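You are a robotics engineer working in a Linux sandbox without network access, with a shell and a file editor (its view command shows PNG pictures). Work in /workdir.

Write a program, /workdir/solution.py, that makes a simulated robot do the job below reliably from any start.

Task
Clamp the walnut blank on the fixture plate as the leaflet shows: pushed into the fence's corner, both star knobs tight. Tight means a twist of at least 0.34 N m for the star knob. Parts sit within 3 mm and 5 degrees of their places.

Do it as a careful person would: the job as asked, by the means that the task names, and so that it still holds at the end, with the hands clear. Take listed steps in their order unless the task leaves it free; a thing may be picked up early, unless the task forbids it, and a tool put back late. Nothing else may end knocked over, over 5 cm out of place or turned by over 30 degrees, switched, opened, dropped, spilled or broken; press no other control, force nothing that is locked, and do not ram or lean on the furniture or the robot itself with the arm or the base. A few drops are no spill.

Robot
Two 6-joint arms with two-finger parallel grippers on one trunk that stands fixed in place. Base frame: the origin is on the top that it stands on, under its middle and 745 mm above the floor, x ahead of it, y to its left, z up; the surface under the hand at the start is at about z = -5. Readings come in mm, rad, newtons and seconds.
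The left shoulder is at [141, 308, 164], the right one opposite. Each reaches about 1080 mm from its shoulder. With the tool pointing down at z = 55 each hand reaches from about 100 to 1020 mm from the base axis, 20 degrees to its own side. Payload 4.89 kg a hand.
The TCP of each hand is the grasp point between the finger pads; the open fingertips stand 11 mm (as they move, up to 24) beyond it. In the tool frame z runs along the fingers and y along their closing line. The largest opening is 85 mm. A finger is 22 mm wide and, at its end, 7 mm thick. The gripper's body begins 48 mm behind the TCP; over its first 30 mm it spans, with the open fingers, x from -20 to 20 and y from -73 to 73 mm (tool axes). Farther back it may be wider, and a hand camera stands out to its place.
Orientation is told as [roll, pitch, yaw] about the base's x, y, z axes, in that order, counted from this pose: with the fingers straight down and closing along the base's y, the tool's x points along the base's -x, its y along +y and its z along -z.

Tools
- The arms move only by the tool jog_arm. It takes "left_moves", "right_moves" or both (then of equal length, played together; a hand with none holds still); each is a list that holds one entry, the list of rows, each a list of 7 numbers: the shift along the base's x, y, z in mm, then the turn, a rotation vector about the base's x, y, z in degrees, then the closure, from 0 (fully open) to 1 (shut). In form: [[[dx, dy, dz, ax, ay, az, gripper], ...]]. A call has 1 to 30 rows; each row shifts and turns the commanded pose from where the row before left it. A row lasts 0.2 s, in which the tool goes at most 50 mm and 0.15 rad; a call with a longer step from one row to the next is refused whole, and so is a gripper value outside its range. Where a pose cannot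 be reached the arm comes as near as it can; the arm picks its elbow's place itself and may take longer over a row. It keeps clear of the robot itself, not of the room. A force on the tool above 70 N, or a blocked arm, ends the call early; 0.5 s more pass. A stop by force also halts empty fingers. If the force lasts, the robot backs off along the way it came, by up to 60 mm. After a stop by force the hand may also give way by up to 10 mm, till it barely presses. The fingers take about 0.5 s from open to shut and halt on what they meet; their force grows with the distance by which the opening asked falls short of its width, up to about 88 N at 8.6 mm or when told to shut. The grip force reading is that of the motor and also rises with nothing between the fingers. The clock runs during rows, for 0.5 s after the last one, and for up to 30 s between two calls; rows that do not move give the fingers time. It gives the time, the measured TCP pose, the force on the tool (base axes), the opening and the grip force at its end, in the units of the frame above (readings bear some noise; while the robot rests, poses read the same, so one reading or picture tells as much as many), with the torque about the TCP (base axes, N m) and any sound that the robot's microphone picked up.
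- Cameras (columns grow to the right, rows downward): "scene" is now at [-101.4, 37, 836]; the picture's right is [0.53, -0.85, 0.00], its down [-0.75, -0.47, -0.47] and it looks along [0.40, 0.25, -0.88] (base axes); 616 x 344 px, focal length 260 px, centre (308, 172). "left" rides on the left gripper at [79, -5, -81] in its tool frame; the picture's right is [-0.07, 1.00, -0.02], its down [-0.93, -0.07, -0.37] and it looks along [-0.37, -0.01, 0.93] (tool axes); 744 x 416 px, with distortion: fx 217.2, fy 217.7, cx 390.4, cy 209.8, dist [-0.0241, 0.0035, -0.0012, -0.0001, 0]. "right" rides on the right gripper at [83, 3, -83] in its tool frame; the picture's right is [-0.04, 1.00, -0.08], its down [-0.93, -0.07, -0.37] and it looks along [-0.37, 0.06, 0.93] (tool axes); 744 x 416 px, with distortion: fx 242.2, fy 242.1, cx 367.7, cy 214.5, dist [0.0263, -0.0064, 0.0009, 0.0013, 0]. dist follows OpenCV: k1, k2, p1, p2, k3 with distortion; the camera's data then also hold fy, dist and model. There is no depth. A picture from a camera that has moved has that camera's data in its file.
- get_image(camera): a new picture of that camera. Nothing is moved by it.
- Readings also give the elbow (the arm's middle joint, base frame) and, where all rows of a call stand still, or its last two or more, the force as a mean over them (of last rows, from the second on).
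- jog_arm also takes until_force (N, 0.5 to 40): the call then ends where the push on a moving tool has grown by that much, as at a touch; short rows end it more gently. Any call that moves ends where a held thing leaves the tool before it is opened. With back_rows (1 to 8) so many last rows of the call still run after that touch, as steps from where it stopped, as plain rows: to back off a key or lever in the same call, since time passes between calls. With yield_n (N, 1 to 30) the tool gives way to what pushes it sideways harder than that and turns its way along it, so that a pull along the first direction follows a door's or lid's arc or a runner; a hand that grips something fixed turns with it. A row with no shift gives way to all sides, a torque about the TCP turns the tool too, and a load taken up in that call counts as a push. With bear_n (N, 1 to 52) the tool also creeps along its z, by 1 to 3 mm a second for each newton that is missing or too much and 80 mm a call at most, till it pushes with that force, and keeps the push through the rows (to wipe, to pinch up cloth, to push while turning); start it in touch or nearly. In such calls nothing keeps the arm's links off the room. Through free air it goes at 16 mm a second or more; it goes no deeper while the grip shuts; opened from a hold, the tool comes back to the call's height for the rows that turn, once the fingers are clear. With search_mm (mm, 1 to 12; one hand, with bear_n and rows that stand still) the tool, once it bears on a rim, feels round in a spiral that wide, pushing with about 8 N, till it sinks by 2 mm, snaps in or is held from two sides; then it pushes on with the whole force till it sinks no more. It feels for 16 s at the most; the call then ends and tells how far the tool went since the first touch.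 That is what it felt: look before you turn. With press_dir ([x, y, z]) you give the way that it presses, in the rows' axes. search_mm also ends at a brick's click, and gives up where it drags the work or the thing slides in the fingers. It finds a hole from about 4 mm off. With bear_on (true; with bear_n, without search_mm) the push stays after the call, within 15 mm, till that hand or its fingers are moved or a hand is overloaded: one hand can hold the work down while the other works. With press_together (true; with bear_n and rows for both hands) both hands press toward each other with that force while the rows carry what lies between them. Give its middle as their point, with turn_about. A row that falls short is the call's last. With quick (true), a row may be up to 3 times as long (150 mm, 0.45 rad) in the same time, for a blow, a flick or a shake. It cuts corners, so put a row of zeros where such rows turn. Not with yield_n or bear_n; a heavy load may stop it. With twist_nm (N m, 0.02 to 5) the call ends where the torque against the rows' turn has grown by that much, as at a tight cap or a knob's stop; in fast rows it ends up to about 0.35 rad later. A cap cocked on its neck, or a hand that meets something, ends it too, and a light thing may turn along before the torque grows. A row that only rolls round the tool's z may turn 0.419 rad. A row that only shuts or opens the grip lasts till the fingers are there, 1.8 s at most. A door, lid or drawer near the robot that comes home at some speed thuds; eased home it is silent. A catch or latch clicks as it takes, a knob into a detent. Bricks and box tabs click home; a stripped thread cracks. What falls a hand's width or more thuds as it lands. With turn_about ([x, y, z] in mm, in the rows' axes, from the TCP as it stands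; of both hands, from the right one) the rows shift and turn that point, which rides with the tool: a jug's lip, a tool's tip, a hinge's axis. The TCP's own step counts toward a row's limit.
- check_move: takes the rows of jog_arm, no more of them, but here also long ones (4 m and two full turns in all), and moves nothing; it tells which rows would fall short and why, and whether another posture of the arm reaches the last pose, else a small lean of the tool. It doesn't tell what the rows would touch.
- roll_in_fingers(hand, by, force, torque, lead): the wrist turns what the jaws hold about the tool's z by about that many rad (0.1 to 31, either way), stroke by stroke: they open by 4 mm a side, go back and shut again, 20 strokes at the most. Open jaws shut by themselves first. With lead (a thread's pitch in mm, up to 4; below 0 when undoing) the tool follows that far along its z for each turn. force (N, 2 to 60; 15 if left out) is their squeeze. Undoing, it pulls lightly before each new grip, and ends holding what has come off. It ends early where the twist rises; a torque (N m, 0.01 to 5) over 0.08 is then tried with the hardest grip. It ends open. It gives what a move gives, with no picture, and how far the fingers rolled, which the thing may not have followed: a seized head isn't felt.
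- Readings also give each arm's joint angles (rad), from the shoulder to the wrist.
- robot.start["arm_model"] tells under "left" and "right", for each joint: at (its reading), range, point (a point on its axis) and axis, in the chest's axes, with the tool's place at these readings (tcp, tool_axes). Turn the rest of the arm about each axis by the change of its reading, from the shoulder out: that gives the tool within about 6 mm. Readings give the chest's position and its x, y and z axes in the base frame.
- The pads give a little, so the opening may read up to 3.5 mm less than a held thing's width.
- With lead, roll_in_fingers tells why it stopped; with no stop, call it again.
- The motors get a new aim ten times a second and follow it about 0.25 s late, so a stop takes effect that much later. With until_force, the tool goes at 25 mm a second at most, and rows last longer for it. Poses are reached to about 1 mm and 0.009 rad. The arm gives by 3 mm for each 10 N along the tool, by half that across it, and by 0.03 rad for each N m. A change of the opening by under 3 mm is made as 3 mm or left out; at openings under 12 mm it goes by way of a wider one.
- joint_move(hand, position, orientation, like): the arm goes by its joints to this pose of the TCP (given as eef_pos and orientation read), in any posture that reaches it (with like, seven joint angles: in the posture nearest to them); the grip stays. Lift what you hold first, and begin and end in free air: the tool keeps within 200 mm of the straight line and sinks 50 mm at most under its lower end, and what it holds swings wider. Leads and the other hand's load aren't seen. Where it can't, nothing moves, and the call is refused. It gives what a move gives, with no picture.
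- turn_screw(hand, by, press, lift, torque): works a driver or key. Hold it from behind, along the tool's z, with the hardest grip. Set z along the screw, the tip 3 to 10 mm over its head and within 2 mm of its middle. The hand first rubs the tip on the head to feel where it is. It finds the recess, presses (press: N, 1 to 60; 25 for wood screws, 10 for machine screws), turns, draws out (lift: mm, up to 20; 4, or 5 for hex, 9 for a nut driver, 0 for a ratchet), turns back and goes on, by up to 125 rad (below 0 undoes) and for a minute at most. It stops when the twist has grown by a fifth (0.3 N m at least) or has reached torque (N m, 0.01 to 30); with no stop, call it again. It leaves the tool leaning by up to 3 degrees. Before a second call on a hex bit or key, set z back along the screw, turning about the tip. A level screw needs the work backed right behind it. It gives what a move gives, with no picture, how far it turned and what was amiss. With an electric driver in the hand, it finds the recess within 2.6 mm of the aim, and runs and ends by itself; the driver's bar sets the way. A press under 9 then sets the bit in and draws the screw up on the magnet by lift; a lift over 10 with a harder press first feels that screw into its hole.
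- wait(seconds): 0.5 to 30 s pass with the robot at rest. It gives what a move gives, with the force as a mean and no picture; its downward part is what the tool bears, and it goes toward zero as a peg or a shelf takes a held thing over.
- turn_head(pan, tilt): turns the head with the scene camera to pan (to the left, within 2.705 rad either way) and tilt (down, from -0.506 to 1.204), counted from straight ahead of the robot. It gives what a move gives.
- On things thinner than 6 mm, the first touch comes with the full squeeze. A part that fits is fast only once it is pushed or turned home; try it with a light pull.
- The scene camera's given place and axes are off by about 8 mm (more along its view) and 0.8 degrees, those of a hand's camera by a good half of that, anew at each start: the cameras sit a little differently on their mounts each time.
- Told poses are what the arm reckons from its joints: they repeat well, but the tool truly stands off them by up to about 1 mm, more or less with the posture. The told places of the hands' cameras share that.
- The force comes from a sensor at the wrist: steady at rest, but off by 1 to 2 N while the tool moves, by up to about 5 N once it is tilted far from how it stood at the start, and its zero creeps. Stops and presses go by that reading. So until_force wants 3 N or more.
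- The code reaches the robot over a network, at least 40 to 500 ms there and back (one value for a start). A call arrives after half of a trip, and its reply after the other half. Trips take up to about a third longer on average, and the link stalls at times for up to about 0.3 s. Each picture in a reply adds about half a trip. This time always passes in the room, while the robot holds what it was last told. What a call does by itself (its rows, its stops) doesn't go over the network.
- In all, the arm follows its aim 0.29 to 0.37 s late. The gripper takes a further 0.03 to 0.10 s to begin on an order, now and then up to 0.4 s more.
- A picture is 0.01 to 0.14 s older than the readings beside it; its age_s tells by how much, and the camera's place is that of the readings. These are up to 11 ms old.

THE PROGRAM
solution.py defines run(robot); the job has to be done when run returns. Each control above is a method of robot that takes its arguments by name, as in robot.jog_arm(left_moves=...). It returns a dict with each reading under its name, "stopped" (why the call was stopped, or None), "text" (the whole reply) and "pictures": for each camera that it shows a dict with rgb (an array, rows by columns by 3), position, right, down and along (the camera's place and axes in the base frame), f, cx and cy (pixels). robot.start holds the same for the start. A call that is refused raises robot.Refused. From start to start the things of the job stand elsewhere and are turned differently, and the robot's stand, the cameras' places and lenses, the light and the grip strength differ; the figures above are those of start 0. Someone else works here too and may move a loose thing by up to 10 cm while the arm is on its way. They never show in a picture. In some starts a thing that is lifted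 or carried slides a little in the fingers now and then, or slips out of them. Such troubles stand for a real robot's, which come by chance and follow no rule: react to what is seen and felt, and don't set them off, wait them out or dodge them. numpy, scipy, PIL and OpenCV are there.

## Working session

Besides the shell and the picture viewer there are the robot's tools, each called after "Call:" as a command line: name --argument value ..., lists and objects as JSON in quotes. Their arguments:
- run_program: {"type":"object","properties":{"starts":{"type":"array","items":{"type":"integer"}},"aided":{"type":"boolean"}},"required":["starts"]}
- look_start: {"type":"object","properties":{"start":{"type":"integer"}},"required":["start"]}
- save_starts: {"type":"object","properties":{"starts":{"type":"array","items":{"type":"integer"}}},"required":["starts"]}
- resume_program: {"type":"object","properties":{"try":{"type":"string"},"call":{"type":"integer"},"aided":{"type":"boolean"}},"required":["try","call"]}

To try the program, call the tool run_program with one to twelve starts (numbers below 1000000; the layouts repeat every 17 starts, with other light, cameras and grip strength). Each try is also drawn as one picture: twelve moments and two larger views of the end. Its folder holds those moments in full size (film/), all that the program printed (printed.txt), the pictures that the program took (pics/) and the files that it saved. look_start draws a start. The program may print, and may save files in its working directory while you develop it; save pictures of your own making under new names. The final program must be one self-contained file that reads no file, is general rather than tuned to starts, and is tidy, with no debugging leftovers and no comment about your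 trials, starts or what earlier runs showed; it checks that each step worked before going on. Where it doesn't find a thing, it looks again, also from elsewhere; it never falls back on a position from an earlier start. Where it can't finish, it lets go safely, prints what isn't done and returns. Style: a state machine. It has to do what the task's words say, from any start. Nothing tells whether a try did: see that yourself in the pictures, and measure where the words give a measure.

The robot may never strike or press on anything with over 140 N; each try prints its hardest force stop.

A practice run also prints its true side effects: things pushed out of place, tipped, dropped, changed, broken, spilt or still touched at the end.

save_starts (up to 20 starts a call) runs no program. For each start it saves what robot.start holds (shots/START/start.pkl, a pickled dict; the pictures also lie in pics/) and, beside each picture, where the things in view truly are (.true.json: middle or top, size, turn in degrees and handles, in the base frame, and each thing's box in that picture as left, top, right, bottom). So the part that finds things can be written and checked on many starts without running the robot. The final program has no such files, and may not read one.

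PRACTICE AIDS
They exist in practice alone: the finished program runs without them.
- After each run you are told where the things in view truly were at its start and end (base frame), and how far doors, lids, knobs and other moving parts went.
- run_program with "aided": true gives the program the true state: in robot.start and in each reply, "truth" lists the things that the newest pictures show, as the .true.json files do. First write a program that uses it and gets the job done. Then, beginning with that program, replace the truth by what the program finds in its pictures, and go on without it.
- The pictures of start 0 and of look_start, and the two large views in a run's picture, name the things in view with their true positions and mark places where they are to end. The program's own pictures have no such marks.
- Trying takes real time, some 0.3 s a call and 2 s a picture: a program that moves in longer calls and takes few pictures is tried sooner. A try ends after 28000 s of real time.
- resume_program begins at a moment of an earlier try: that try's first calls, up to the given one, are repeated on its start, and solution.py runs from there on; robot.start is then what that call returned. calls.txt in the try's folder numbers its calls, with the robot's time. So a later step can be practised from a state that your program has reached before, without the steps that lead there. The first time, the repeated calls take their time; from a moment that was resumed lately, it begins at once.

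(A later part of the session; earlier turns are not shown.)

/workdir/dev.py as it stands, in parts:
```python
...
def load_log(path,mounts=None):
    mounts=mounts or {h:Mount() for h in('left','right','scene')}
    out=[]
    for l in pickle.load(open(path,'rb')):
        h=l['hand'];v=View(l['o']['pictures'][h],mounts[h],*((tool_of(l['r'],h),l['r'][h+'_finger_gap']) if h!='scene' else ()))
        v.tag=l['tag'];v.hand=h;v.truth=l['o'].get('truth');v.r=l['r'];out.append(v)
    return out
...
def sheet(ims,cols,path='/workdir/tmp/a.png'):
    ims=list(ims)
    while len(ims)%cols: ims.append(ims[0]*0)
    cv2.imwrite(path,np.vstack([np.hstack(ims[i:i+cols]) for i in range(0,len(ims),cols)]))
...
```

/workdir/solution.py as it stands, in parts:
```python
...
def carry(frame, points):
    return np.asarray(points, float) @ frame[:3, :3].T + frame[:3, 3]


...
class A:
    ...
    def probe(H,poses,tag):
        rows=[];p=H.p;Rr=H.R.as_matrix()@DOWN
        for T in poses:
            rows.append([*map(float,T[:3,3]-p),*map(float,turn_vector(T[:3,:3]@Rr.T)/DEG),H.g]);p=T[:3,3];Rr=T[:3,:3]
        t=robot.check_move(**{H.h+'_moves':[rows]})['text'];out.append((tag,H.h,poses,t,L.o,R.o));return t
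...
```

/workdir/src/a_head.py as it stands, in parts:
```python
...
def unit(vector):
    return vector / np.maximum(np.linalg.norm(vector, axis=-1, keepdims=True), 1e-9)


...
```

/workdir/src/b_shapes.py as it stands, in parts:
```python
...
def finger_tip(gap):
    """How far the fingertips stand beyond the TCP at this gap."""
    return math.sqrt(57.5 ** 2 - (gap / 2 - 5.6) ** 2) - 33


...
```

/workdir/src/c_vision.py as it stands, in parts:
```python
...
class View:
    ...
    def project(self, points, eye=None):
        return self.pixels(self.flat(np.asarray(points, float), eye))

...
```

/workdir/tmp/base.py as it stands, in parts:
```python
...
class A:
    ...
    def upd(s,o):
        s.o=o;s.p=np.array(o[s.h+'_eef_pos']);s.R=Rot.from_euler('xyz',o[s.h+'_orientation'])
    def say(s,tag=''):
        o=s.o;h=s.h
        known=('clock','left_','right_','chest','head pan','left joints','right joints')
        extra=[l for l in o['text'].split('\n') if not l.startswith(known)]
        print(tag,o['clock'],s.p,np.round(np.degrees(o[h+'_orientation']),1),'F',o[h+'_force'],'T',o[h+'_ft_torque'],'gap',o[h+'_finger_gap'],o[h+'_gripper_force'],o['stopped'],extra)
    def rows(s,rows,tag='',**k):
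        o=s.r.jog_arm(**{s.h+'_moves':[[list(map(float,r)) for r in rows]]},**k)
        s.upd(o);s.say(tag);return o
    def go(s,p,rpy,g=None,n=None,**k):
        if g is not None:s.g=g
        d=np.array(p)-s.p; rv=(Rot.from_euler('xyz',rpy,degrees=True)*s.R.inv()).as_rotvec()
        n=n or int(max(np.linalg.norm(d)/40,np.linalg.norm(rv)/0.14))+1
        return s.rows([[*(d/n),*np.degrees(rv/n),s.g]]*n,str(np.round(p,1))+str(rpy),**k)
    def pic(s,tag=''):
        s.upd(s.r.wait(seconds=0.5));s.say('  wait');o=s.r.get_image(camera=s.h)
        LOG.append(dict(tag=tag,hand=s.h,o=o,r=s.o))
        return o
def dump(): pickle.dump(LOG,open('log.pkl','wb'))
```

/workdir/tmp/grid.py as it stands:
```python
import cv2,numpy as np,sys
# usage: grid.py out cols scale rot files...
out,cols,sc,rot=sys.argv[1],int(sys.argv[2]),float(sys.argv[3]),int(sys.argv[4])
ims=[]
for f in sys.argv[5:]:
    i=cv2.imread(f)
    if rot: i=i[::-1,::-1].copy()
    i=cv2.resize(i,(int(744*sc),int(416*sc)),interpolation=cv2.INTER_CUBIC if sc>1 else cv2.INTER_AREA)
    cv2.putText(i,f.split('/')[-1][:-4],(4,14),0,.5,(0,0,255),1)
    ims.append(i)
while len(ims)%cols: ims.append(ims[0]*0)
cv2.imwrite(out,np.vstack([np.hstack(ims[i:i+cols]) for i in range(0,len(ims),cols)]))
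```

Call:
run_program --starts '[0]'

```text
start 0: the program ran to its end; ended at 51 s after 174 calls; force stops 0; side effects: none; picture: runs/007_start0/film.png
truly, at the start (base frame, mm): corner fence middle [498.0, 606.0, 0.0], turned -106.0 degrees; walnut blank middle [401.0, 698.0, 3.0], turned 83.0 degrees; locating pin middle [484.0, 181.0, 14.0], turned 125.0 degrees; heel post middle [46.0, 91.0, 15.0], turned 105.0 degrees; clamp arm middle [431.0, 203.0, -1.0], turned -38.0 degrees; thick washer middle [526.0, 414.0, 5.0], turned 168.0 degrees; locating pin middle [499.0, 64.0, 14.0], turned 31.0 degrees; heel post middle [489.0, 253.0, 15.0], turned -160.0 degrees; clamp arm middle [431.0, 112.0, -1.0], turned 66.0 degrees; thick washer middle [509.0, 336.0, 5.0], turned 168.0 degrees; star knob middle [328.0, 50.0, 6.0], turned 145.0 degrees; fixture leaflet middle [673.0, 341.0, 121.0], turned -102.0 degrees; red gear middle [310.0, -41.0, 12.0], turned 148.0 degrees; short spacer middle [371.0, -121.0, -2.0], turned 153.0 degrees; short spacer middle [404.0, -155.0, -2.0], turned -149.0 degrees; tall spacer middle [289.0, -121.0, 5.0], turned -164.0 degrees
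truly, at the end (base frame, mm): corner fence middle [498.0, 606.0, 0.0], turned -106.0 degrees; walnut blank middle [401.0, 698.0, 3.0], turned 83.0 degrees; heel post middle [46.0, 91.0, 15.0], turned 105.0 degrees; clamp arm middle [431.0, 203.0, -1.0], turned -38.0 degrees; heel post middle [489.0, 253.0, 15.0], turned -160.0 degrees; clamp arm middle [431.0, 112.0, -1.0], turned 66.0 degrees; star knob middle [328.0, 50.0, 6.0], turned 145.0 degrees; star knob middle [193.0, 361.0, 6.0], turned -165.0 degrees; gear toy leaflet middle [498.0, -460.0, 121.0], turned -102.0 degrees; short spacer middle [393.0, -213.0, -2.0], turned 136.0 degrees; short spacer middle [404.0, -155.0, -2.0], turned -149.0 degrees; tall spacer middle [292.0, -216.0, 5.0], turned 168.0 degrees; tall spacer middle [303.0, -165.0, 5.0], turned 168.0 degrees; short spacer middle [371.0, -121.0, -2.0], turned 153.0 degrees
[ 450 -300  400][0, 0, 0] 2.8 [ 449.9 -300.2  400.4] [ 0.2 -0.1  0. ] F [-0.2, -0.2, -0.3] T [0.0, -0.01, 0.02] gap 85.2 0.1 None []
[460 286 330][0, 0, 0] 5.2 [459.8 285.7 329.6] [0.2 0.  0. ] F [0.5, -0.3, -0.8] T [0.04, 0.08, 0.0] gap 85.2 0.1 None []
[459.8 285.7 329.6][0, 0, 0] 6.3 [459.8 285.8 329.5] [0. 0. 0.] F [0.0, 0.2, -0.7] T [-0.03, 0.01, -0.01] gap 85.2 0.1 None []
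[459.8 285.8 329.5][0, 0, 0] 13.1 [459.8 285.8 329.5] [0. 0. 0.] F [0.3, 0.1, -0.6] T [-0.02, 0.06, -0.01] gap 33.6 0.0 None []
[300  50 300][0, 0, -90] 35.3 [300.3  49.7 299.5] [ -0.3   0.2 -90. ] F [-0.1, -0.2, -0.2] T [0.04, 0.0, -0.02] gap 33.6 0.0 None []
[200  30 250][0, -30, -170] 38.4 [200.4  29.6 249.9] [ 1.000e-01 -3.010e+01 -1.698e+02] F [0.1, -0.3, -0.7] T [0.04, 0.05, -0.06] gap 33.6 0.1 None []
  wait 39.5 [200.5  29.6 249.9] [ 1.000e-01 -3.020e+01 -1.697e+02] F [0.1, -0.2, -0.6] T [0.03, 0.05, -0.04] gap 33.6 0.0 None []
[300  50 300][0, 0, -90] 42.9 [299.4  50.4 300.6] [  0.1  -0.1 -90.2] F [-0.3, 0.2, -0.6] T [-0.03, -0.04, -0.01] gap 33.6 0.0 None []
[450 -50 480][0, -40, -90] 45.2 [449.5 -49.7 480. ] [ -0.1 -39.6 -90.1] F [0.7, 0.3, -0.1] T [0.02, 0.09, -0.1] gap 33.6 0.1 None []
  wait 46.3 [449.4 -49.6 479.9] [ -0.1 -39.7 -90.1] F [0.8, 0.0, 0.0] T [0.07, 0.11, -0.12] gap 33.6 0.0 None []
[ 450 -300  400][0, 0, -90] 49.8 [ 450.3 -300.2  400.3] [  0.   0. -90.] F [0.0, 0.8, 0.1] T [-0.11, 0.0, 0.0] gap 85.2 0.0 None []
  wait 51.0 [449.3 -49.6 479.9] [ -0.1 -39.7 -90.1] F [0.7, -0.2, -0.2] T [0.06, 0.1, -0.1] gap 33.6 0.1 None []
```

```bash
cd /workdir; d=$(ls -d runs/* | tail -1); echo $d; cat > tmp/pr.py <<E
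from dev import *
import re
P=pickle.load(open('$d/probe.pkl','rb'))
last=None
for tag,h,poses,t,lo,ro in P:
    m=re.search(r'\(row (\d+): (.*?); short by ([\d.]+) mm and ([\d.]+)',t)
    key=tag[:3] if tag[0]=='own' else tag[:2]
    if key!=last: print();print(key,end=' ')
    last=key
    if not m: print(tag[len(key):],'ok',end='; ');continue
    k=int(m[1])-1;a=poses[k-1][:3,3];b=poses[k][:3,3];p=b-unit(b-a)*float(m[3])
    print(tag[len(key):],('' if k==len(poses)-1 else 'ROW%d'%k),(round(p[0]-60) if tag[0]=='own' else p[:2].round()),'' if 'body' in m[2] else m[2][:28],end='; ')
E
./py tmp/pr.py; python3 tmp/grid.py tmp/a.png 3 0.85 1 $(ls $d/pics/*left.png | tail -3)
```

```text
runs/007_start0

('own', 0, 25) (0, 0)  213 ; (60, 0)  213 ; (100, 0)  213 ; (160, 0)  212 ; (-60, 0)  212 ; (-100, 0)  212 ; (-160, 0)  212 ; 
('own', 0, 70) (0, 0)  185 ; (60, 0)  151 ; (100, 0)  160 ; (160, 0)  148 ; (-60, 0)  153 ; (-100, 0)  159 ; (-160, 0)  148 ; 
('own', 0, 130) (0, 0)  157 ; (60, 0)  156 ; (100, 0)  165 ; (160, 0)  127 ; (-60, 0)  157 ; (-100, 0)  165 ; (-160, 0)  127 ; 
('own', 0, 220) (0, 0)  75 ; (60, 0)  121 ; (100, 0)  125 ; (160, 0)  90 ; (-60, 0)  122 ; (-100, 0)  125 ; (-160, 0)  87 ; 
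('own', 0, 330) (0, 0) ok; (60, 0) ok; (100, 0) ok; (160, 0) ok; (-60, 0) ok; (-100, 0) ok; (-160, 0) ok; 
('own', 0.6, 25) (0, 0)  213 ; (0, 25)  132 ; (60, 0)  213 ; (60, 25)  101 ; (100, 0)  213 ; (100, 25)  109 ; (160, 0)  212 ; (160, 25)  96 ; (-60, 0)  212 ; (-60, 25)  102 ; (-100, 0)  212 ; (-100, 25)  109 ; (-160, 0)  212 ; (-160, 25)  96 ; 
('own', 0.6, 70) (0, 0)  185 ; (0, 25)  128 ; (60, 0)  150 ; (60, 25)  115 ; (100, 0)  156 ; (100, 25)  121 ; (160, 0)  148 ; (160, 25)  102 ; (-60, 0)  150 ; (-60, 25)  115 ; (-100, 0)  156 ; (-100, 25)  119 ; (-160, 0)  148 ; (-160, 25)  102 ; 
('own', 0.6, 130) (0, 0)  157 ; (0, 25)  96 ; (60, 0)  142 ; (60, 25)  119 ; (100, 0)  148 ; (100, 25)  122 ; (160, 0)  127 ; (160, 25)  104 ; (-60, 0)  143 ; (-60, 25)  121 ; (-100, 0)  148 ; (-100, 25)  122 ; (-160, 0)  127 ; (-160, 25)  102 ; 
('own', 0.6, 220) (0, 0)  93 ; (0, 25)  95 ; (60, 0)  109 ; (60, 25)  104 ; (100, 0)  109 ; (100, 25)  104 ; (160, 0)  99 ; (160, 25)  99 ; (-60, 0)  109 ; (-60, 25)  105 ; (-100, 0)  109 ; (-100, 25)  104 ; (-160, 0)  98 ; (-160, 25)  98 ; 
('own', 0.6, 330) (0, 0) ok; (0, 25) ok; (60, 0) ok; (60, 25) ok; (100, 0) ok; (100, 25) ok; (160, 0) ok; (160, 25) ok; (-60, 0) ok; (-60, 25) ok; (-100, 0) ok; (-100, 25) ok; (-160, 0) ok; (-160, 25) ok; 
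('polex', 25) (-90,)  [100.   0.] ; 
('poley', 25) (-90, -100)  [-100.   31.] ; (-90, -40)  [-40.  70.] ; 
('polex', 25) (0,)  [109.   0.] ; 
('poley', 25) (0, -100)  [-100.   30.] ; (0, -40)  [-40.  92.] ; 
('polex', 25) (-170,)  [71.  0.] ; 
('poley', 25) (-170, -100)  [-100.   31.] ; (-170, -40)  [-40.  95.] ; 
('polex', 80) (-90,)  [74.  0.] ; 
('poley', 80) (-90, -100)  [-100.   45.] ; (-90, -40)  [-40.  74.] ; 
('polex', 80) (0,)  [96.  0.] ; 
('poley', 80) (0, -100)  [-100.   44.] ; (0, -40)  [-40.  81.] ; 
('polex', 80) (-170,)  [59.  0.] ; 
('poley', 80) (-170, -100)  [-100.   45.] ; (-170, -40)  [-40.  84.] ; 
('polex', 200) (-90,)  [45.  0.] ; 
('poley', 200) (-90, -100)  [-100.   57.] ; (-90, -40)  [-40.  74.] ; 
('polex', 200) (0,)  [67.  0.] ; 
('poley', 200) (0, -100)  [-100.   57.] ; (0, -40)  [-40.  86.] ; 
('polex', 200) (-170,)  [30.  0.] ; 
('poley', 200) (-170, -100)  [-100.   59.] ; (-170, -40)  [-40.  87.] ; 
('polex', 400) (-90,)  [-3.  0.] ; 
('poley', 400) (-90, -100)  [-100.   74.] ; (-90, -40)  [-40.  34.] ; 
('polex', 400) (0,)  [20.  0.] ; 
('poley', 400) (0, -100)  [-100.   86.] ; (0, -40)  [-40.  36.] ; 
('polex', 400) (-170,)  [-17.   0.] ; 
('poley', 400) (-170, -100)  [-100.   86.] ; (-170, -40)  [-40.  45.] ; 
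('other', 25) (-90, 0) ROW1 [ 38. -81.] ; (-90, 60)  [  60. -148.] the arm would meet the other; (-90, 130)  [ 130. -162.] the arm would meet the other; (0, 0) ROW1 [ 60. -70.] ; (0, 60)  [  60. -156.] the arm would meet the other; (0, 130)  [ 130. -181.] the arm would meet the other; 
('other', 100) (-90, 0) ROW1 [ 18. -91.] ; (-90, 60)  [  60. -141.] the arm would meet the other; (-90, 130)  [ 130. -164.] the arm would meet the other; (0, 0) ROW1 [ 19. -91.] ; (0, 60)  [  60. -131.] the arm would meet the other; (0, 130)  [ 130. -153.] the arm would meet the other; 
('other', 250) (-90, 0)  [   0. -137.] the arm would meet the other; (-90, 60)  [  60. -170.] the arm would meet the other; (-90, 130)  [ 130. -208.] the arm would meet the other; (0, 0)  [   0. -137.] the arm would meet the other; (0, 60)  [  60. -167.] the arm would meet the other; (0, 130)  [ 130. -211.] the arm would meet the other; 
```

View /workdir/tmp/a.png

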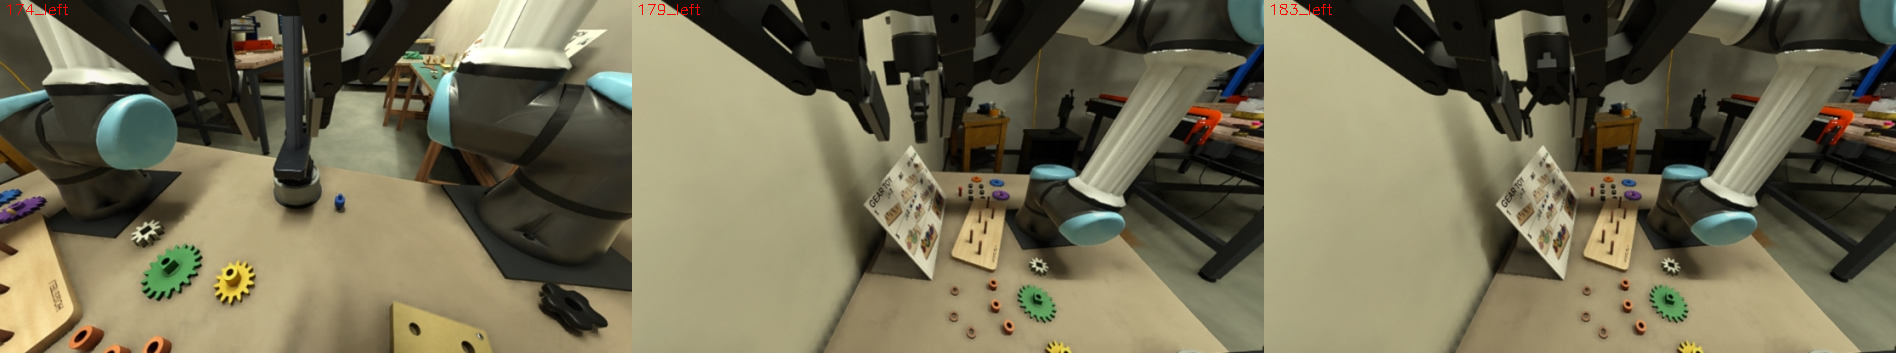

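```bash
cd /workdir
cat tmp/base.py > solution.py; cat >> solution.py <<'E'
import math
def tip(g): return math.sqrt(57.5**2-(g/2-5.6)**2)-33
PY=-12.29;TZ=-5.3;PZ=13.2;p=36.94
def Rz(a):return Rot.from_euler('z',a,degrees=True)
def PL(x,y):return (np.array([366.11,407.37,0])+Rz(PY).apply([x,y,0]))[:2]
def G(w):return float(np.clip(1-w/85.2,0,1))
def run(robot):
    L=A(robot,'left');R=A(robot,'right')
    R.go([400,-300,400],[0,0,0]);L.go([430,400,200],[0,0,0])
    def fine(P,yaw):
        L.go(P,[0,0,yaw])
        for i in range(2): L.go(P,[0,0,yaw])
    def pick(tag,xy,yaw,w,ztip,sq=5):
        print('==',tag)
        L.go([*L.p[:2],140],[0,0,yaw]);L.go([*xy,140],[0,0,yaw],G(w+20))
        fine([*xy,ztip+tip(w)],yaw);L.pic(tag+' open')
        L.rows([[0,0,0,0,0,0,G(w-sq)]],'close');L.g=G(w-sq);L.pic(tag+' closed')
        L.go([*xy,140],[0,0,yaw]);L.pic(tag+' lifted')
    def put(tag,xy,yaw,w,ztip,above,search=False,F=6):
        L.go([*xy,140],[0,0,yaw]);fine([*xy,ztip+tip(w)+above],yaw);L.pic(tag+' hover');print('   seat z',ztip+tip(w))
        n=int(above+4)//2+1
        L.rows([[0,0,-2,0,0,0,L.g]]*n,'down',until_force=F)
        if search and L.p[2]>ztip+tip(w)+4:
            L.pic(tag+' rim')
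            L.rows([[0,0,0,0,0,0,L.g]]*3,'search',bear_n=8,search_mm=4)
        L.pic(tag+' in')
    def rel(w,tag):
        L.g=G(w+8);L.rows([[0,0,0,0,0,0,L.g]],'open');L.rows([[0,0,20,0,0,0,L.g]]*3);L.pic(tag+' done')
    pick('pin',(483.55,181.12),-12,10.8,TZ+24);put('pin',PL(1.5*p,2.5*p),PY,10.8,PZ-14+24,20,1);rel(10.8,'pin')
    pick('pin',(498.8,64),-12,10.8,TZ+24);put('pin',PL(1.5*p+2.2,-1.5*p),PY,10.8,PZ-14+24,20,1);rel(10.8,'pin')
    pick('fence',(np.array([538.16,671.49,0])+Rz(-16.08).apply([0,-62,0]))[:2],-16.08+90,25.6,TZ+1.5);put('fence',PL(1.5*p,2.5*p-62),PY+90,25.6,PZ+1.5,32,1);rel(25.6,'fence')
    pick('blank',(400.9,697.4),83.44,51.8,TZ+12,6);put('blank',PL(16.7-2.5,2.5*p-12.6-78.5-3),PY+90,51.8,PZ+12,44);rel(51.8,'blank')
    L.go([*PL(-24,0),100],[0,0,PY+90],G(3));L.go([*PL(-24,0),PZ+24+5],[0,0,PY+90])
    L.rows([[*Rz(PY).apply([1,0,0]),0,0,0,L.g]]*12,'push',until_force=5);L.rows([[*Rz(PY).apply([-4,0,0]),0,0,0,L.g]]+[[0,0,30,0,0,0,L.g]]*2)
    L.go([*PL(16,-98),100],[0,0,PY+90]);L.go([*PL(16,-98),PZ+24+5],[0,0,PY+90])
    L.rows([[*Rz(PY).apply([0,1,0]),0,0,0,L.g]]*16,'push',until_force=5);L.rows([[*Rz(PY).apply([0,-4,0]),0,0,0,L.g]]+[[0,0,30,0,0,0,L.g]]*2);L.pic('pushed')
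    pick('post',(488.42,252.5),-12,20,TZ+15);put('post',PL(-1.5*p,1.5*p),PY+90,20,PZ-12.6+15,18,1);rel(20,'post')
    pick('arm',(np.array([431,203.17,0])+Rz(51.72).apply([-5,0,0]))[:2],51.72,22,TZ+1.5);put('arm',PL(-.5*p-9.25-5,1.5*p),PY,22,PZ+16.6+1.5,27,1);rel(22,'arm')
    pick('washer',(509.05,335.35),-12,22.1,2.8+.8);put('washer',PL(-.5*p,1.5*p),PY,22.1,PZ+25.8+.8,18,1);rel(22,'washer')
    pick('knob',(329.24,48.61),.76,48,TZ+10,6);put('knob',PL(-.5*p,1.5*p),90,48,PZ+38+10,8)
    for i in range(4):
        o=robot.roll_in_fingers(hand='left',by=[3.2,31,31,31][i],force=15,torque=.5,lead=1.25);L.upd(o);L.say('roll');L.pic('rolled')
        if 'twist' in o['text'] and i: break
    rel(55,'knob');dump()
E
```

```text
(no output)
```

Call:
run_program --starts '[0]' --aided true

```text
start 0: the program ran to its end; ended at 428 s after 232 calls; force stops 0; side effects: none; picture: runs/008_start0/film.png
truly, at the start (base frame, mm): corner fence middle [498.0, 606.0, 0.0], turned -106.0 degrees; walnut blank middle [401.0, 698.0, 3.0], turned 83.0 degrees; locating pin middle [484.0, 181.0, 14.0], turned 125.0 degrees; heel post middle [46.0, 91.0, 15.0], turned 105.0 degrees; clamp arm middle [431.0, 203.0, -1.0], turned -38.0 degrees; thick washer middle [526.0, 414.0, 5.0], turned 168.0 degrees; locating pin middle [499.0, 64.0, 14.0], turned 31.0 degrees; heel post middle [489.0, 253.0, 15.0], turned -160.0 degrees; clamp arm middle [431.0, 112.0, -1.0], turned 66.0 degrees; thick washer middle [509.0, 336.0, 5.0], turned 168.0 degrees; star knob middle [328.0, 50.0, 6.0], turned 145.0 degrees; fixture leaflet middle [673.0, 341.0, 121.0], turned -102.0 degrees; red gear middle [310.0, -41.0, 12.0], turned 148.0 degrees; short spacer middle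 [371.0, -121.0, -2.0], turned 153.0 degrees; short spacer middle [404.0, -155.0, -2.0], turned -149.0 degrees; tall spacer middle [289.0, -121.0, 5.0], turned -164.0 degrees
truly, at the end (base frame, mm): corner fence middle [405.0, 418.0, 19.0], turned -103.0 degrees; walnut blank middle [381.0, 407.0, 21.0], turned 77.0 degrees; locating pin middle [441.0, 487.0, 19.0], turned 123.0 degrees; heel post middle [46.0, 91.0, 15.0], turned 105.0 degrees; clamp arm middle [351.0, 468.0, 34.0], turned -103.0 degrees; thick washer middle [526.0, 414.0, 5.0], turned 168.0 degrees; locating pin middle [408.0, 342.0, 19.0], turned 33.0 degrees; heel post middle [324.0, 474.0, 22.0], turned -71.0 degrees; clamp arm middle [431.0, 112.0, -1.0], turned 66.0 degrees; thick washer middle [360.0, 466.0, 41.0], turned 167.0 degrees; star knob middle [360.0, 467.0, 55.0], turned 84.0 degrees; star knob middle [193.0, 361.0, 6.0], turned -165.0 degrees; fixture leaflet middle [673.0, 341.0, 121.0], turned -102.0 degrees; gear toy leaflet middle [498.0, -460.0, 121.0], turned -102.0 degrees; short spacer middle [393.0, -213.0, -2.0], turned 136.0 degrees; tall spacer middle [292.0, -216.0, 5.0], turned 168.0 degrees
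] gap 48.0 41.6 None []
[359.9 465.4 140. ][0, 0, 90] 260.0 [359.3 464.9 140.1] [ 0.2  0.2 89.8] F [-0.3, -0.6, -0.3] T [0.1, -0.02, 0.0] gap 48.0 42.0 None []
[359.9 465.4  90.7][0, 0, 90] 261.2 [360.  465.5  90.7] [-0.2 -0.1 89.8] F [-0.1, -0.4, 0.1] T [0.08, 0.0, -0.01] gap 48.0 42.2 None []
[359.9 465.4  90.7][0, 0, 90] 262.2 [360.  465.5  90.5] [-0.2 -0.1 90.3] F [0.0, -0.7, 0.1] T [0.12, 0.01, -0.01] gap 48.0 41.9 None []
[359.9 465.4  90.7][0, 0, 90] 263.3 [360.  465.5  90.3] [ 0.2  0.2 89.8] F [-0.2, -0.2, -0.4] T [0.05, -0.01, 0.0] gap 48.0 42.0 None []
  wait 264.4 [360.  465.5  90.4] [ 0.2  0.2 89.8] F [-0.4, 0.3, -0.3] T [-0.03, -0.04, 0.0] gap 48.0 42.0 None []
   seat z 82.67650869870425
down 266.6 [359.7 464.9  81.4] [ 0.3  0.2 89.8] F [-0.1, 0.2, 0.7] T [-0.01, -0.01, 0.0] gap 48.0 42.2 stopped in row 7 (left hand): the force on the tool changed by as much as was asked; the commanded pose now lies on the row's line, as far along as the tool got ["stopped in row 7 (left hand): the force on the tool changed by as much as was asked; the commanded pose now lies on the row's line, as far along as the tool got"]
  wait 267.8 [359.7 464.9  81.4] [ 0.3  0.2 89.8] F [0.0, 0.3, 0.1] T [-0.02, 0.02, 0.0] gap 48.0 42.1 None []
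roll 276.6 [359.4 466.6  80.7] [ -0.3  -0.3 -93.4] F [-0.4, -0.3, -0.2] T [0.05, -0.02, -0.01] gap 70.4 0.1 None ['fingers rolled: 3.194', 'strokes: 2']
  wait 277.7 [359.4 466.6  80.7] [ -0.3  -0.3 -93.4] F [-0.2, -0.4, -0.1] T [0.08, 0.0, -0.01] gap 70.4 0.0 None []
roll 344.6 [359.6 465.6  80.5] [   0.3   -0.2 -113.5] F [-0.1, -0.3, -0.4] T [0.06, -0.01, 0.01] gap 70.4 0.0 None ['fingers rolled: 16.057', 'strokes: 6']
  wait 345.8 [359.6 465.6  80.5] [   0.3   -0.2 -113.5] F [-0.3, -0.5, -0.2] T [0.09, -0.04, 0.0] gap 70.4 0.0 None []
roll 422.7 [359.7 466.6  80. ] [-0.4  0.2  0.2] F [-0.2, 0.1, -0.1] T [0.0, -0.03, 0.0] gap 70.4 0.1 the twist at the wrist rose to the torque asked for ['fingers rolled: 14.085', 'strokes: 7', 'stopped: the twist at the wrist rose to the torque asked for']
  wait 423.9 [359.7 466.6  80. ] [-0.4  0.2  0.2] F [-0.4, 0.2, -0.1] T [-0.02, -0.04, -0.01] gap 70.4 0.1 None []
open 425.3 [359.7 466.6  80. ] [-0.4  0.2  0.2] F [0.0, 0.2, -0.1] T [-0.03, 0.0, 0.0] gap 62.8 0.4 None []
 426.8 [359.8 466.5 140. ] [-0.4  0.1  0.2] F [-0.4, 0.3, -0.5] T [-0.03, -0.04, -0.02] gap 62.4 0.1 None []
  wait 427.9 [359.8 466.6 140.1] [-0.4  0.2  0.2] F [-0.5, 0.4, -0.8] T [-0.05, -0.06, -0.02] gap 62.4 0.1 None []
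```

```bash
cd /workdir; d=runs/008_start0; sed -n '5,11p' $d/printed.txt | cut -c1-90; grep -E -A1 "^(==|down|search|push|close|   seat)" $d/printed.txt | grep -vE "^(--|\[| [0-9])" | sed 's/(left hand).*//; s/T \[[^]]*\]//; s/None \[\]//' | cut -c1-420; cat > tmp/v.py <<'E'
from dev import *
V=load_log(sys.argv[1]);ims=[]
for v in V:
    if any(k in v.tag for k in sys.argv[2:]):
        im=cv2.resize(v.raw[::-1,::-1,::-1][60:290,160:500],None,fx=1.1,fy=1.1);cv2.putText(im,v.tag,(3,14),0,.5,(0,0,255));ims.append(im)
sheet(ims,5)
E
./py tmp/v.py $d/log.pkl hover pushed 'knob done'
```

```text
[483.6 181.1 140. ][0, 0, -12] 8.1 [483.2 180.7 140.4] [  0.1   0.2 -11.9] F [0.1, -0.3, -
[483.6 181.1  43.2][0, 0, -12] 9.6 [483.4 181.9  42.9] [ -0.1  -0.3 -12.4] F [0.0, -1.0, -
[483.6 181.1  43.2][0, 0, -12] 10.6 [483.3 180.6  42.7] [ -0.1  -0.4 -11.9] F [0.1, -0.1, 
[483.6 181.1  43.2][0, 0, -12] 11.7 [484.1 181.   43.9] [ -0.1   0.4 -11.9] F [-0.4, -0.8,
  wait 12.8 [484.1 181.   43.9] [ -0.1   0.4 -11.9] F [-0.5, -0.8, -0.1] T [0.11, -0.08, -
close 14.3 [484.1 181.   43.9] [ -0.1   0.3 -11.9] F [-0.3, -0.5, 0.4] T [0.08, -0.06, 0.0
  wait 15.4 [484.1 181.   43.9] [ -0.1   0.3 -11.9] F [-0.4, -0.2, 0.6] T [0.05, -0.06, 0.
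== pin
close 14.3 [484.1 181.   43.9] [ -0.1   0.3 -11.9] F [-0.3, -0.5, 0.4]  gap 10.8 36.7 
  wait 15.4 [484.1 181.   43.9] [ -0.1   0.3 -11.9] F [-0.4, -0.2, 0.6]  gap 10.8 37.0 
   seat z 47.69965217286101
down 28.8 [440.4 486.   48.5] [ -0.2   0.3 -12. ] F [0.4, -0.1, 0.6]  gap 10.8 36.8 stopped in row 13 
  wait 29.9 [440.4 485.9  48.5] [ -0.2   0.3 -12. ] F [0.4, -0.5, 0.0]  gap 10.8 37.1 
== pin
close 44.6 [498.3  63.8  42.9] [ -0.2  -0.2 -12. ] F [-0.2, -0.1, 0.2]  gap 10.8 38.9 
  wait 45.7 [498.3  63.7  42.9] [ -0.2  -0.2 -12. ] F [0.0, -0.2, 0.3]  gap 10.8 37.9 
   seat z 47.69965217286101
down 57.9 [411.2 340.8  61.2] [  0.1   0.1 -12. ] F [0.0, -0.6, 1.1]  gap 10.8 39.0 stopped in row 7 
  wait 59.0 [411.1 340.8  61.2] [  0.    0.1 -12. ] F [-0.4, -0.1, 0.4]  gap 10.8 38.6 
search 63.6 [408.9 341.3  47.2] [  0.1   0.3 -12.3] F [-0.3, 0.3, 0.3]  gap 10.8 38.6 stopped in row 3 
  wait 64.8 [408.9 341.3  47.2] [  0.1   0.3 -12.3] F [-0.4, -0.2, 0.0]  gap 10.8 39.0 
== fence
close 80.9 [521.  611.8  19.9] [ 0.  -0.3 74. ] F [-0.7, -0.6, 0.7]  gap 25.6 37.6 
  wait 82.0 [521.  611.7  20. ] [ 0.  -0.2 74. ] F [-0.1, 0.1, 0.2]  gap 25.6 37.4 
   seat z 38.74743640164735
down 96.5 [426.2 424.7  38.5] [ 0.  -0.3 78. ] F [0.1, 0.4, 0.0]  gap 25.6 37.5 stopped in row 19 
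  wait 97.6 [426.1 424.8  38.7] [-0.2 -0.2 78.1] F [0.1, 0.3, 1.3]  gap 25.6 37.3 
== blank
close 112.7 [400.8 697.1  27.7] [-0.1  0.4 83.4] F [-0.9, -1.6, 2.2]  gap 51.6 51.7 
  wait 113.8 [400.8 697.2  27.7] [-0.1  0.4 83.4] F [-0.7, -0.1, -0.1]  gap 51.6 51.6 
   seat z 45.99739770658057
down 129.6 [379.5 401.9  46.5] [-0.1  0.3 77.2] F [0.1, -0.2, 0.4]  gap 51.6 51.4 stopped in row 25 
  wait 130.8 [379.5 401.7  46.7] [ 0.2  0.2 77.2] F [-0.2, -0.2, 1.2]  gap 51.6 51.3 
push 139.2 [343.5 413.2  47.4] [-0.8  0.  77.5] F [-0.1, -1.2, 2.1]  gap 3.6 0.1 stopped in row 3 
push 146.9 [363.1 318.6  42.7] [ 0.2  0.1 77.5] F [-0.3, -1.6, -0.5]  gap 2.8 0.5 stopped in row 14 
== post
close 161.1 [489.  251.8  34.1] [ -0.2   0.  -11.8] F [-0.1, 0.0, 0.5]  gap 20.4 36.5 
  wait 162.2 [489.  251.8  34.1] [ -0.2   0.  -11.8] F [-0.2, -0.1, 0.7]  gap 20.4 36.3 
   seat z 39.93140500633139
down 176.4 [324.2 473.6  40.3] [-0.1 -0.2 77.3] F [-1.1, 0.2, 0.9]  gap 20.4 35.9 stopped in row 12 
  wait 177.6 [324.2 473.6  40.3] [-0.1 -0.2 77.3] F [-0.7, -0.2, 0.6]  gap 20.4 36.1 
== arm
close 192.2 [428.2 199.5  20.4] [ 0.2  0.2 52.2] F [-0.2, 0.1, 0.1]  gap 22.0 36.3 
  wait 193.3 [428.2 199.5  20.4] [ 0.2  0.1 52.2] F [-0.5, -0.1, -0.1]  gap 22.0 36.7 
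   seat z 55.5458732137086
down 207.5 [346.5 468.9  55.5] [ -0.1   0.3 -12.5] F [-0.2, -0.1, 1.3]  gap 22.0 36.7 stopped in row 16 
  wait 208.7 [345.8 468.6  55.8] [ -0.1   0.4 -12.5] F [-0.1, -0.4, 0.4]  gap 22.0 35.8 
== washer
close 222.2 [509.1 335.2  27.9] [  0.2   0.2 -11.9] F [-0.1, 0.0, 0.3]  gap 22.0 34.5 
  wait 223.4 [509.1 335.1  27.9] [  0.2   0.2 -11.9] F [-0.2, -0.2, 0.4]  gap 22.0 34.5 
   seat z 64.04113468477019
down 235.9 [359.9 465.6  64.2] [  0.    0.  -12.3] F [-0.3, -0.6, 0.3]  gap 22.0 35.1 stopped in row 12 
  wait 237.0 [359.9 465.6  64.3] [  0.    0.  -12.3] F [-0.7, -0.4, -0.2]  gap 22.0 34.5 
== knob
close 252.2 [328.2  48.7  26.7] [ 0.3 -0.2  0.5] F [-0.2, 0.2, 0.6]  gap 48.0 41.7 
  wait 253.3 [328.2  48.7  26.7] [ 0.3 -0.2  0.5] F [0.2, 0.0, 0.4]  gap 48.0 41.8 
   seat z 82.67650869870425
down 266.6 [359.7 464.9  81.4] [ 0.3  0.2 89.8] F [-0.1, 0.2, 0.7]  gap 48.0 42.2 stopped in row 7 
  wait 267.8 [359.7 464.9  81.4] [ 0.3  0.2 89.8] F [0.0, 0.3, 0.1]  gap 48.0 42.1 
```

View /workdir/tmp/a.png

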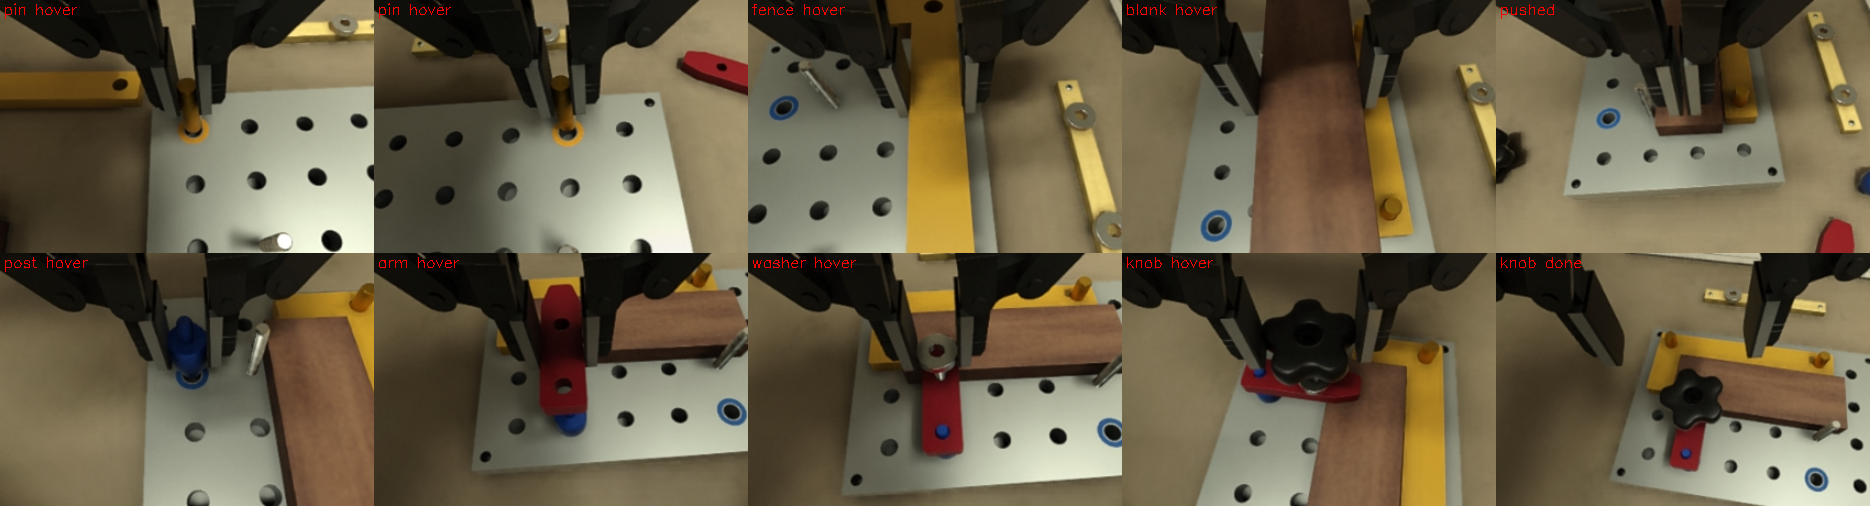

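```bash
cd /workdir; d=runs/008_start0
grep -n roll $d/calls.txt; grep '^search' $d/printed.txt | cut -c100-500;  grep -B2 '^push' $d/printed.txt | cut -c1-150 | head -3; cat > tmp/t.py <<'E'
from dev import *
V=load_log('runs/008_start0/log.pkl');m=V[0].mount
m.error,F=pickle.load(open('tmp/cal0.pkl','rb'));m.calibrated=True
for v in V[-7:]: print(v.tag,[(t['centre'],t['yaw'],t['foot_top_z']) for t in v.truth if t['name']=='star knob'][0])
v=[v for v in V if v.tag=='post hover'][0]
# the finger's side face, rectified at tool x = 7
ys=np.arange(60,-60,-.2);zs=np.arange(-50,30,.2)
G=np.stack([np.full((len(zs),len(ys)),7.),*np.meshgrid(ys,zs)],-1)
im=cv2.remap(v.raw[:,:,::-1].copy(),v.project(carry(v.tool,G)).astype(np.float32),None,cv2.INTER_CUBIC);im=(255*(im/255.)**.5).astype(np.uint8)
for k in range(0,70,10):
    y=int((finger_tip(v.gap)-k+50)/.2);im[y,::4]=(0,0,255)
    for s in(1,-1):
        x=int((60-s*(v.gap/2+k))/.2)
        if 0<=x<600: im[::4,x]=(0,0,255)
cv2.imwrite('tmp/a.png',im)
E
./py tmp/t.py; cat tmp/base.py > solution.py; cat >> solution.py <<'E'
def G(w):return float(np.clip(1-w/85.2,0,1))
def run(robot):
    L=A(robot,'left');L.g=G(43)
    def tr():print('     ',[(t['centre'],t['yaw'],t['foot_top_z']) for t in robot.get_image(camera='left')['truth'] if t['name']=='star knob'][0])
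    L.say('start')
    L.rows([[0,0,0,0,0,0,L.g]]*4,'bear',bear_n=5)
    for i in range(12):
        o=L.rows([[0,0,0,0,0,-21.6,L.g]]*10,'turn',twist_nm=.2,bear_n=3)
        if i<3 or o['stopped']:tr()
        if o['stopped']:break
        L.rows([[0,0,0,0,0,0,G(60)]]+[[0,0,0,0,0,21.6,G(60)]]*10+[[0,0,0,0,0,0,G(60)]]*2+[[0,0,0,0,0,0,L.g]],'back')
    L.g=G(41);L.rows([[0,0,0,0,0,0,L.g]],'firm')
    for i in range(40):
        o=L.rows([[0,0,0,0,0,-1,L.g]]*2+[[0,0,0,0,0,0,L.g]]*3,'step')
        if abs(o['left_ft_torque'][2])>1.5:break
    tr()
E
```

```text
220:220 276.6 s roll_in_fingers
223:223 344.6 s roll_in_fingers
226:226 422.7 s roll_in_fingers
10.8 38.6 stopped in row 3 (left hand): it sank and bears again, or is held from two sides; the commanded pose is now the measured one ['the left tool went since the first touch: [-1.5, 0.2, -13.9]', 'stopped in row 3 (left hand): it sank and bears again, or is held from two sides; the commanded pose is now the measured one']
[342.7 412.5 100. ][0, 0, 77.71000000000001] 136.8 [343.  412.2  99.1] [ 0.1 -0.2 77.6] F [-0.1, -0.2, -0.5] T [0.05, 0.0, -0.01] gap 3.6 0.1 None []
[342.7 412.5  42.2][0, 0, 77.71000000000001] 138.0 [342.8 413.   47.5] [-0.5  0.  77.6] F [-3.3, 0.2, 15.1] T [0.0, -0.21, 0.0] gap 3.6 0.0 None []
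push 139.2 [343.5 413.2  47.4] [-0.8  0.  77.5] F [-0.1, -1.2, 2.1] T [0.05, -0.03, -0.01] gap 3.6 0.1 stopped in row 3 (left hand): the force on the 
knob lifted ([329.0, 49.0, 119.0], 145.0, [107.0, 131.0])
knob hover ([359.0, 465.0, 70.0], -126.0, [58.0, 82.0])
knob in ([359.0, 465.0, 61.0], -126.0, [50.0, 73.0])
rolled ([361.0, 467.0, 61.0], 51.0, [49.0, 72.0])
rolled ([359.0, 465.0, 58.0], -150.0, [46.0, 69.0])
rolled ([360.0, 467.0, 55.0], 84.0, [43.0, 67.0])
knob done ([360.0, 467.0, 55.0], 84.0, [43.0, 67.0])
```

View /workdir/tmp/a.png

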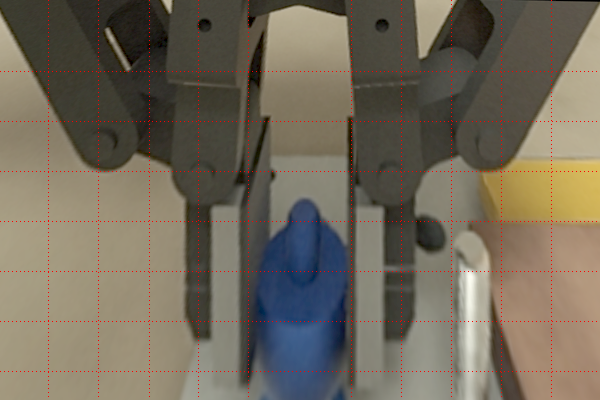

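Call:
resume_program --try "008_start0" --call 219 --aided true

```text
start 0: the program ran to its end; ended at 409 s after 64 calls; force stops 0; side effects: pallet knob0 is still touched; picture: runs/009_start0/film.png
truly, at the start (base frame, mm): corner fence middle [498.0, 606.0, 0.0], turned -106.0 degrees; walnut blank middle [401.0, 698.0, 3.0], turned 83.0 degrees; locating pin middle [484.0, 181.0, 14.0], turned 125.0 degrees; heel post middle [46.0, 91.0, 15.0], turned 105.0 degrees; clamp arm middle [431.0, 203.0, -1.0], turned -38.0 degrees; thick washer middle [526.0, 414.0, 5.0], turned 168.0 degrees; locating pin middle [499.0, 64.0, 14.0], turned 31.0 degrees; heel post middle [489.0, 253.0, 15.0], turned -160.0 degrees; clamp arm middle [431.0, 112.0, -1.0], turned 66.0 degrees; thick washer middle [509.0, 336.0, 5.0], turned 168.0 degrees; star knob middle [328.0, 50.0, 6.0], turned 145.0 degrees; fixture leaflet middle [673.0, 341.0, 121.0], turned -102.0 degrees; red gear middle [310.0, -41.0, 12.0], turned 148.0 degrees; short spacer middle [371.0, -121.0, -2.0], turned 153.0 degrees; short spacer middle [404.0, -155.0, -2.0], turned -149.0 degrees; tall spacer middle [289.0, -121.0, 5.0], turned -164.0 degrees
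truly, at the end (base frame, mm): corner fence middle [405.0, 418.0, 19.0], turned -103.0 degrees; walnut blank middle [381.0, 406.0, 21.0], turned 77.0 degrees; locating pin middle [441.0, 487.0, 19.0], turned 123.0 degrees; heel post middle [46.0, 91.0, 15.0], turned 105.0 degrees; clamp arm middle [350.0, 468.0, 34.0], turned -103.0 degrees; thick washer middle [526.0, 414.0, 5.0], turned 168.0 degrees; locating pin middle [408.0, 342.0, 19.0], turned 33.0 degrees; heel post middle [324.0, 474.0, 22.0], turned -71.0 degrees; clamp arm middle [431.0, 112.0, -1.0], turned 66.0 degrees; thick washer middle [360.0, 466.0, 41.0], turned 167.0 degrees; star knob middle [360.0, 467.0, 55.0], turned 87.0 degrees; star knob middle [193.0, 361.0, 6.0], turned -165.0 degrees; fixture leaflet middle [673.0, 341.0, 121.0], turned -102.0 degrees; gear toy leaflet middle [498.0, -460.0, 121.0], turned -102.0 degrees; short spacer middle [393.0, -213.0, -2.0], turned 136.0 degrees; tall spacer middle [292.0, -216.0, 5.0], turned 168.0 degrees
0.3   -0.2 -111.4] F [-2.4, -5.1, 2.6] T [-0.55, -1.03, 0.63] gap 48.0 50.5 None []
step 375.4 [359.8 464.3  70.1] [   0.     0.  -113.5] F [9.3, -3.8, -4.6] T [-0.19, 0.31, 0.26] gap 48.0 50.2 None []
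step 377.3 [359.8 464.4  70. ] [   0.2   -0.3 -115.3] F [13.7, -2.7, -11.2] T [0.86, 1.38, -0.31] gap 48.0 49.6 None []
step 379.2 [359.5 464.1  69.5] [-1.000e-01 -2.000e-01 -1.173e+02] F [0.8, -4.3, -0.5] T [0.62, 0.72, 0.22] gap 48.0 50.3 None []
step 381.0 [359.4 464.1  69.4] [-1.000e-01 -3.000e-01 -1.196e+02] F [4.8, -3.7, -0.7] T [0.85, 1.48, -0.06] gap 48.0 49.7 None []
step 382.9 [359.3 464.   69.3] [-1.000e-01 -2.000e-01 -1.215e+02] F [1.0, -6.0, 0.5] T [0.92, 0.96, 0.29] gap 48.0 49.8 None []
step 384.7 [359.2 464.   69.1] [ 1.000e-01 -3.000e-01 -1.235e+02] F [15.6, -2.6, -12.2] T [0.63, 1.24, -0.48] gap 48.0 50.0 None []
step 386.6 [359.2 463.9  69.1] [   0.    -0.2 -125.4] F [0.0, -2.4, -0.2] T [-0.93, -1.22, 0.57] gap 48.0 49.5 None []
step 388.4 [359.1 463.9  69. ] [ 1.000e-01 -3.000e-01 -1.277e+02] F [-1.0, -5.4, 0.9] T [0.77, 0.54, 0.47] gap 48.0 49.4 None []
step 390.3 [359.1 463.9  69. ] [ 1.000e-01 -3.000e-01 -1.296e+02] F [-1.9, -2.7, -0.2] T [-1.08, -1.41, 0.46] gap 48.0 49.4 None []
step 392.1 [359.1 464.   69. ] [   0.2   -0.3 -131.7] F [10.8, -3.8, -6.7] T [0.22, 0.52, -0.56] gap 48.0 49.3 None []
step 393.9 [359.2 464.2  69.1] [   0.2   -0.2 -133.8] F [4.0, -5.4, 0.3] T [1.16, 1.04, 0.04] gap 48.0 49.7 None []
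step 395.8 [359.3 464.2  69.2] [ 1.000e-01 -1.000e-01 -1.358e+02] F [-0.5, -4.6, -0.3] T [0.54, 0.32, 0.7] gap 48.0 48.9 None []
step 397.6 [359.2 464.2  69. ] [ 1.000e-01 -2.000e-01 -1.377e+02] F [-4.0, -2.6, 1.0] T [-0.7, -0.84, 1.05] gap 48.0 48.5 None []
step 399.5 [359.3 464.2  69. ] [ 1.000e-01 -2.000e-01 -1.397e+02] F [11.2, -5.4, -6.6] T [0.86, 1.0, -0.73] gap 48.0 47.9 None []
step 401.3 [359.3 464.   68.9] [  -0.2   -0.3 -140.6] F [1.4, 2.3, -7.9] T [-0.23, -0.1, -0.3] gap 47.6 47.5 None []
step 403.1 [359.2 463.9  68.9] [  -0.7   -0.3 -141.1] F [-7.8, 8.9, -6.5] T [-0.63, -0.49, -0.24] gap 47.6 47.3 None []
step 405.0 [359.1 463.6  68.6] [  -1.2   -0.4 -141.9] F [-17.1, 9.3, -0.2] T [0.28, 0.15, 0.79] gap 47.6 46.6 None []
step 406.8 [358.7 463.2  68.5] [-1.600e+00 -1.000e-01 -1.424e+02] F [-12.2, 19.2, -8.3] T [-0.2, 0.11, -0.37] gap 47.6 46.1 None []
step 408.6 [358.5 462.8  68.3] [  -2.1   -0.3 -143.1] F [-26.0, 22.6, 0.2] T [-0.16, -0.6, 0.64] gap 47.6 45.6 None []
      ([360.0, 467.0, 55.0], 87.0, [43.0, 67.0])
```

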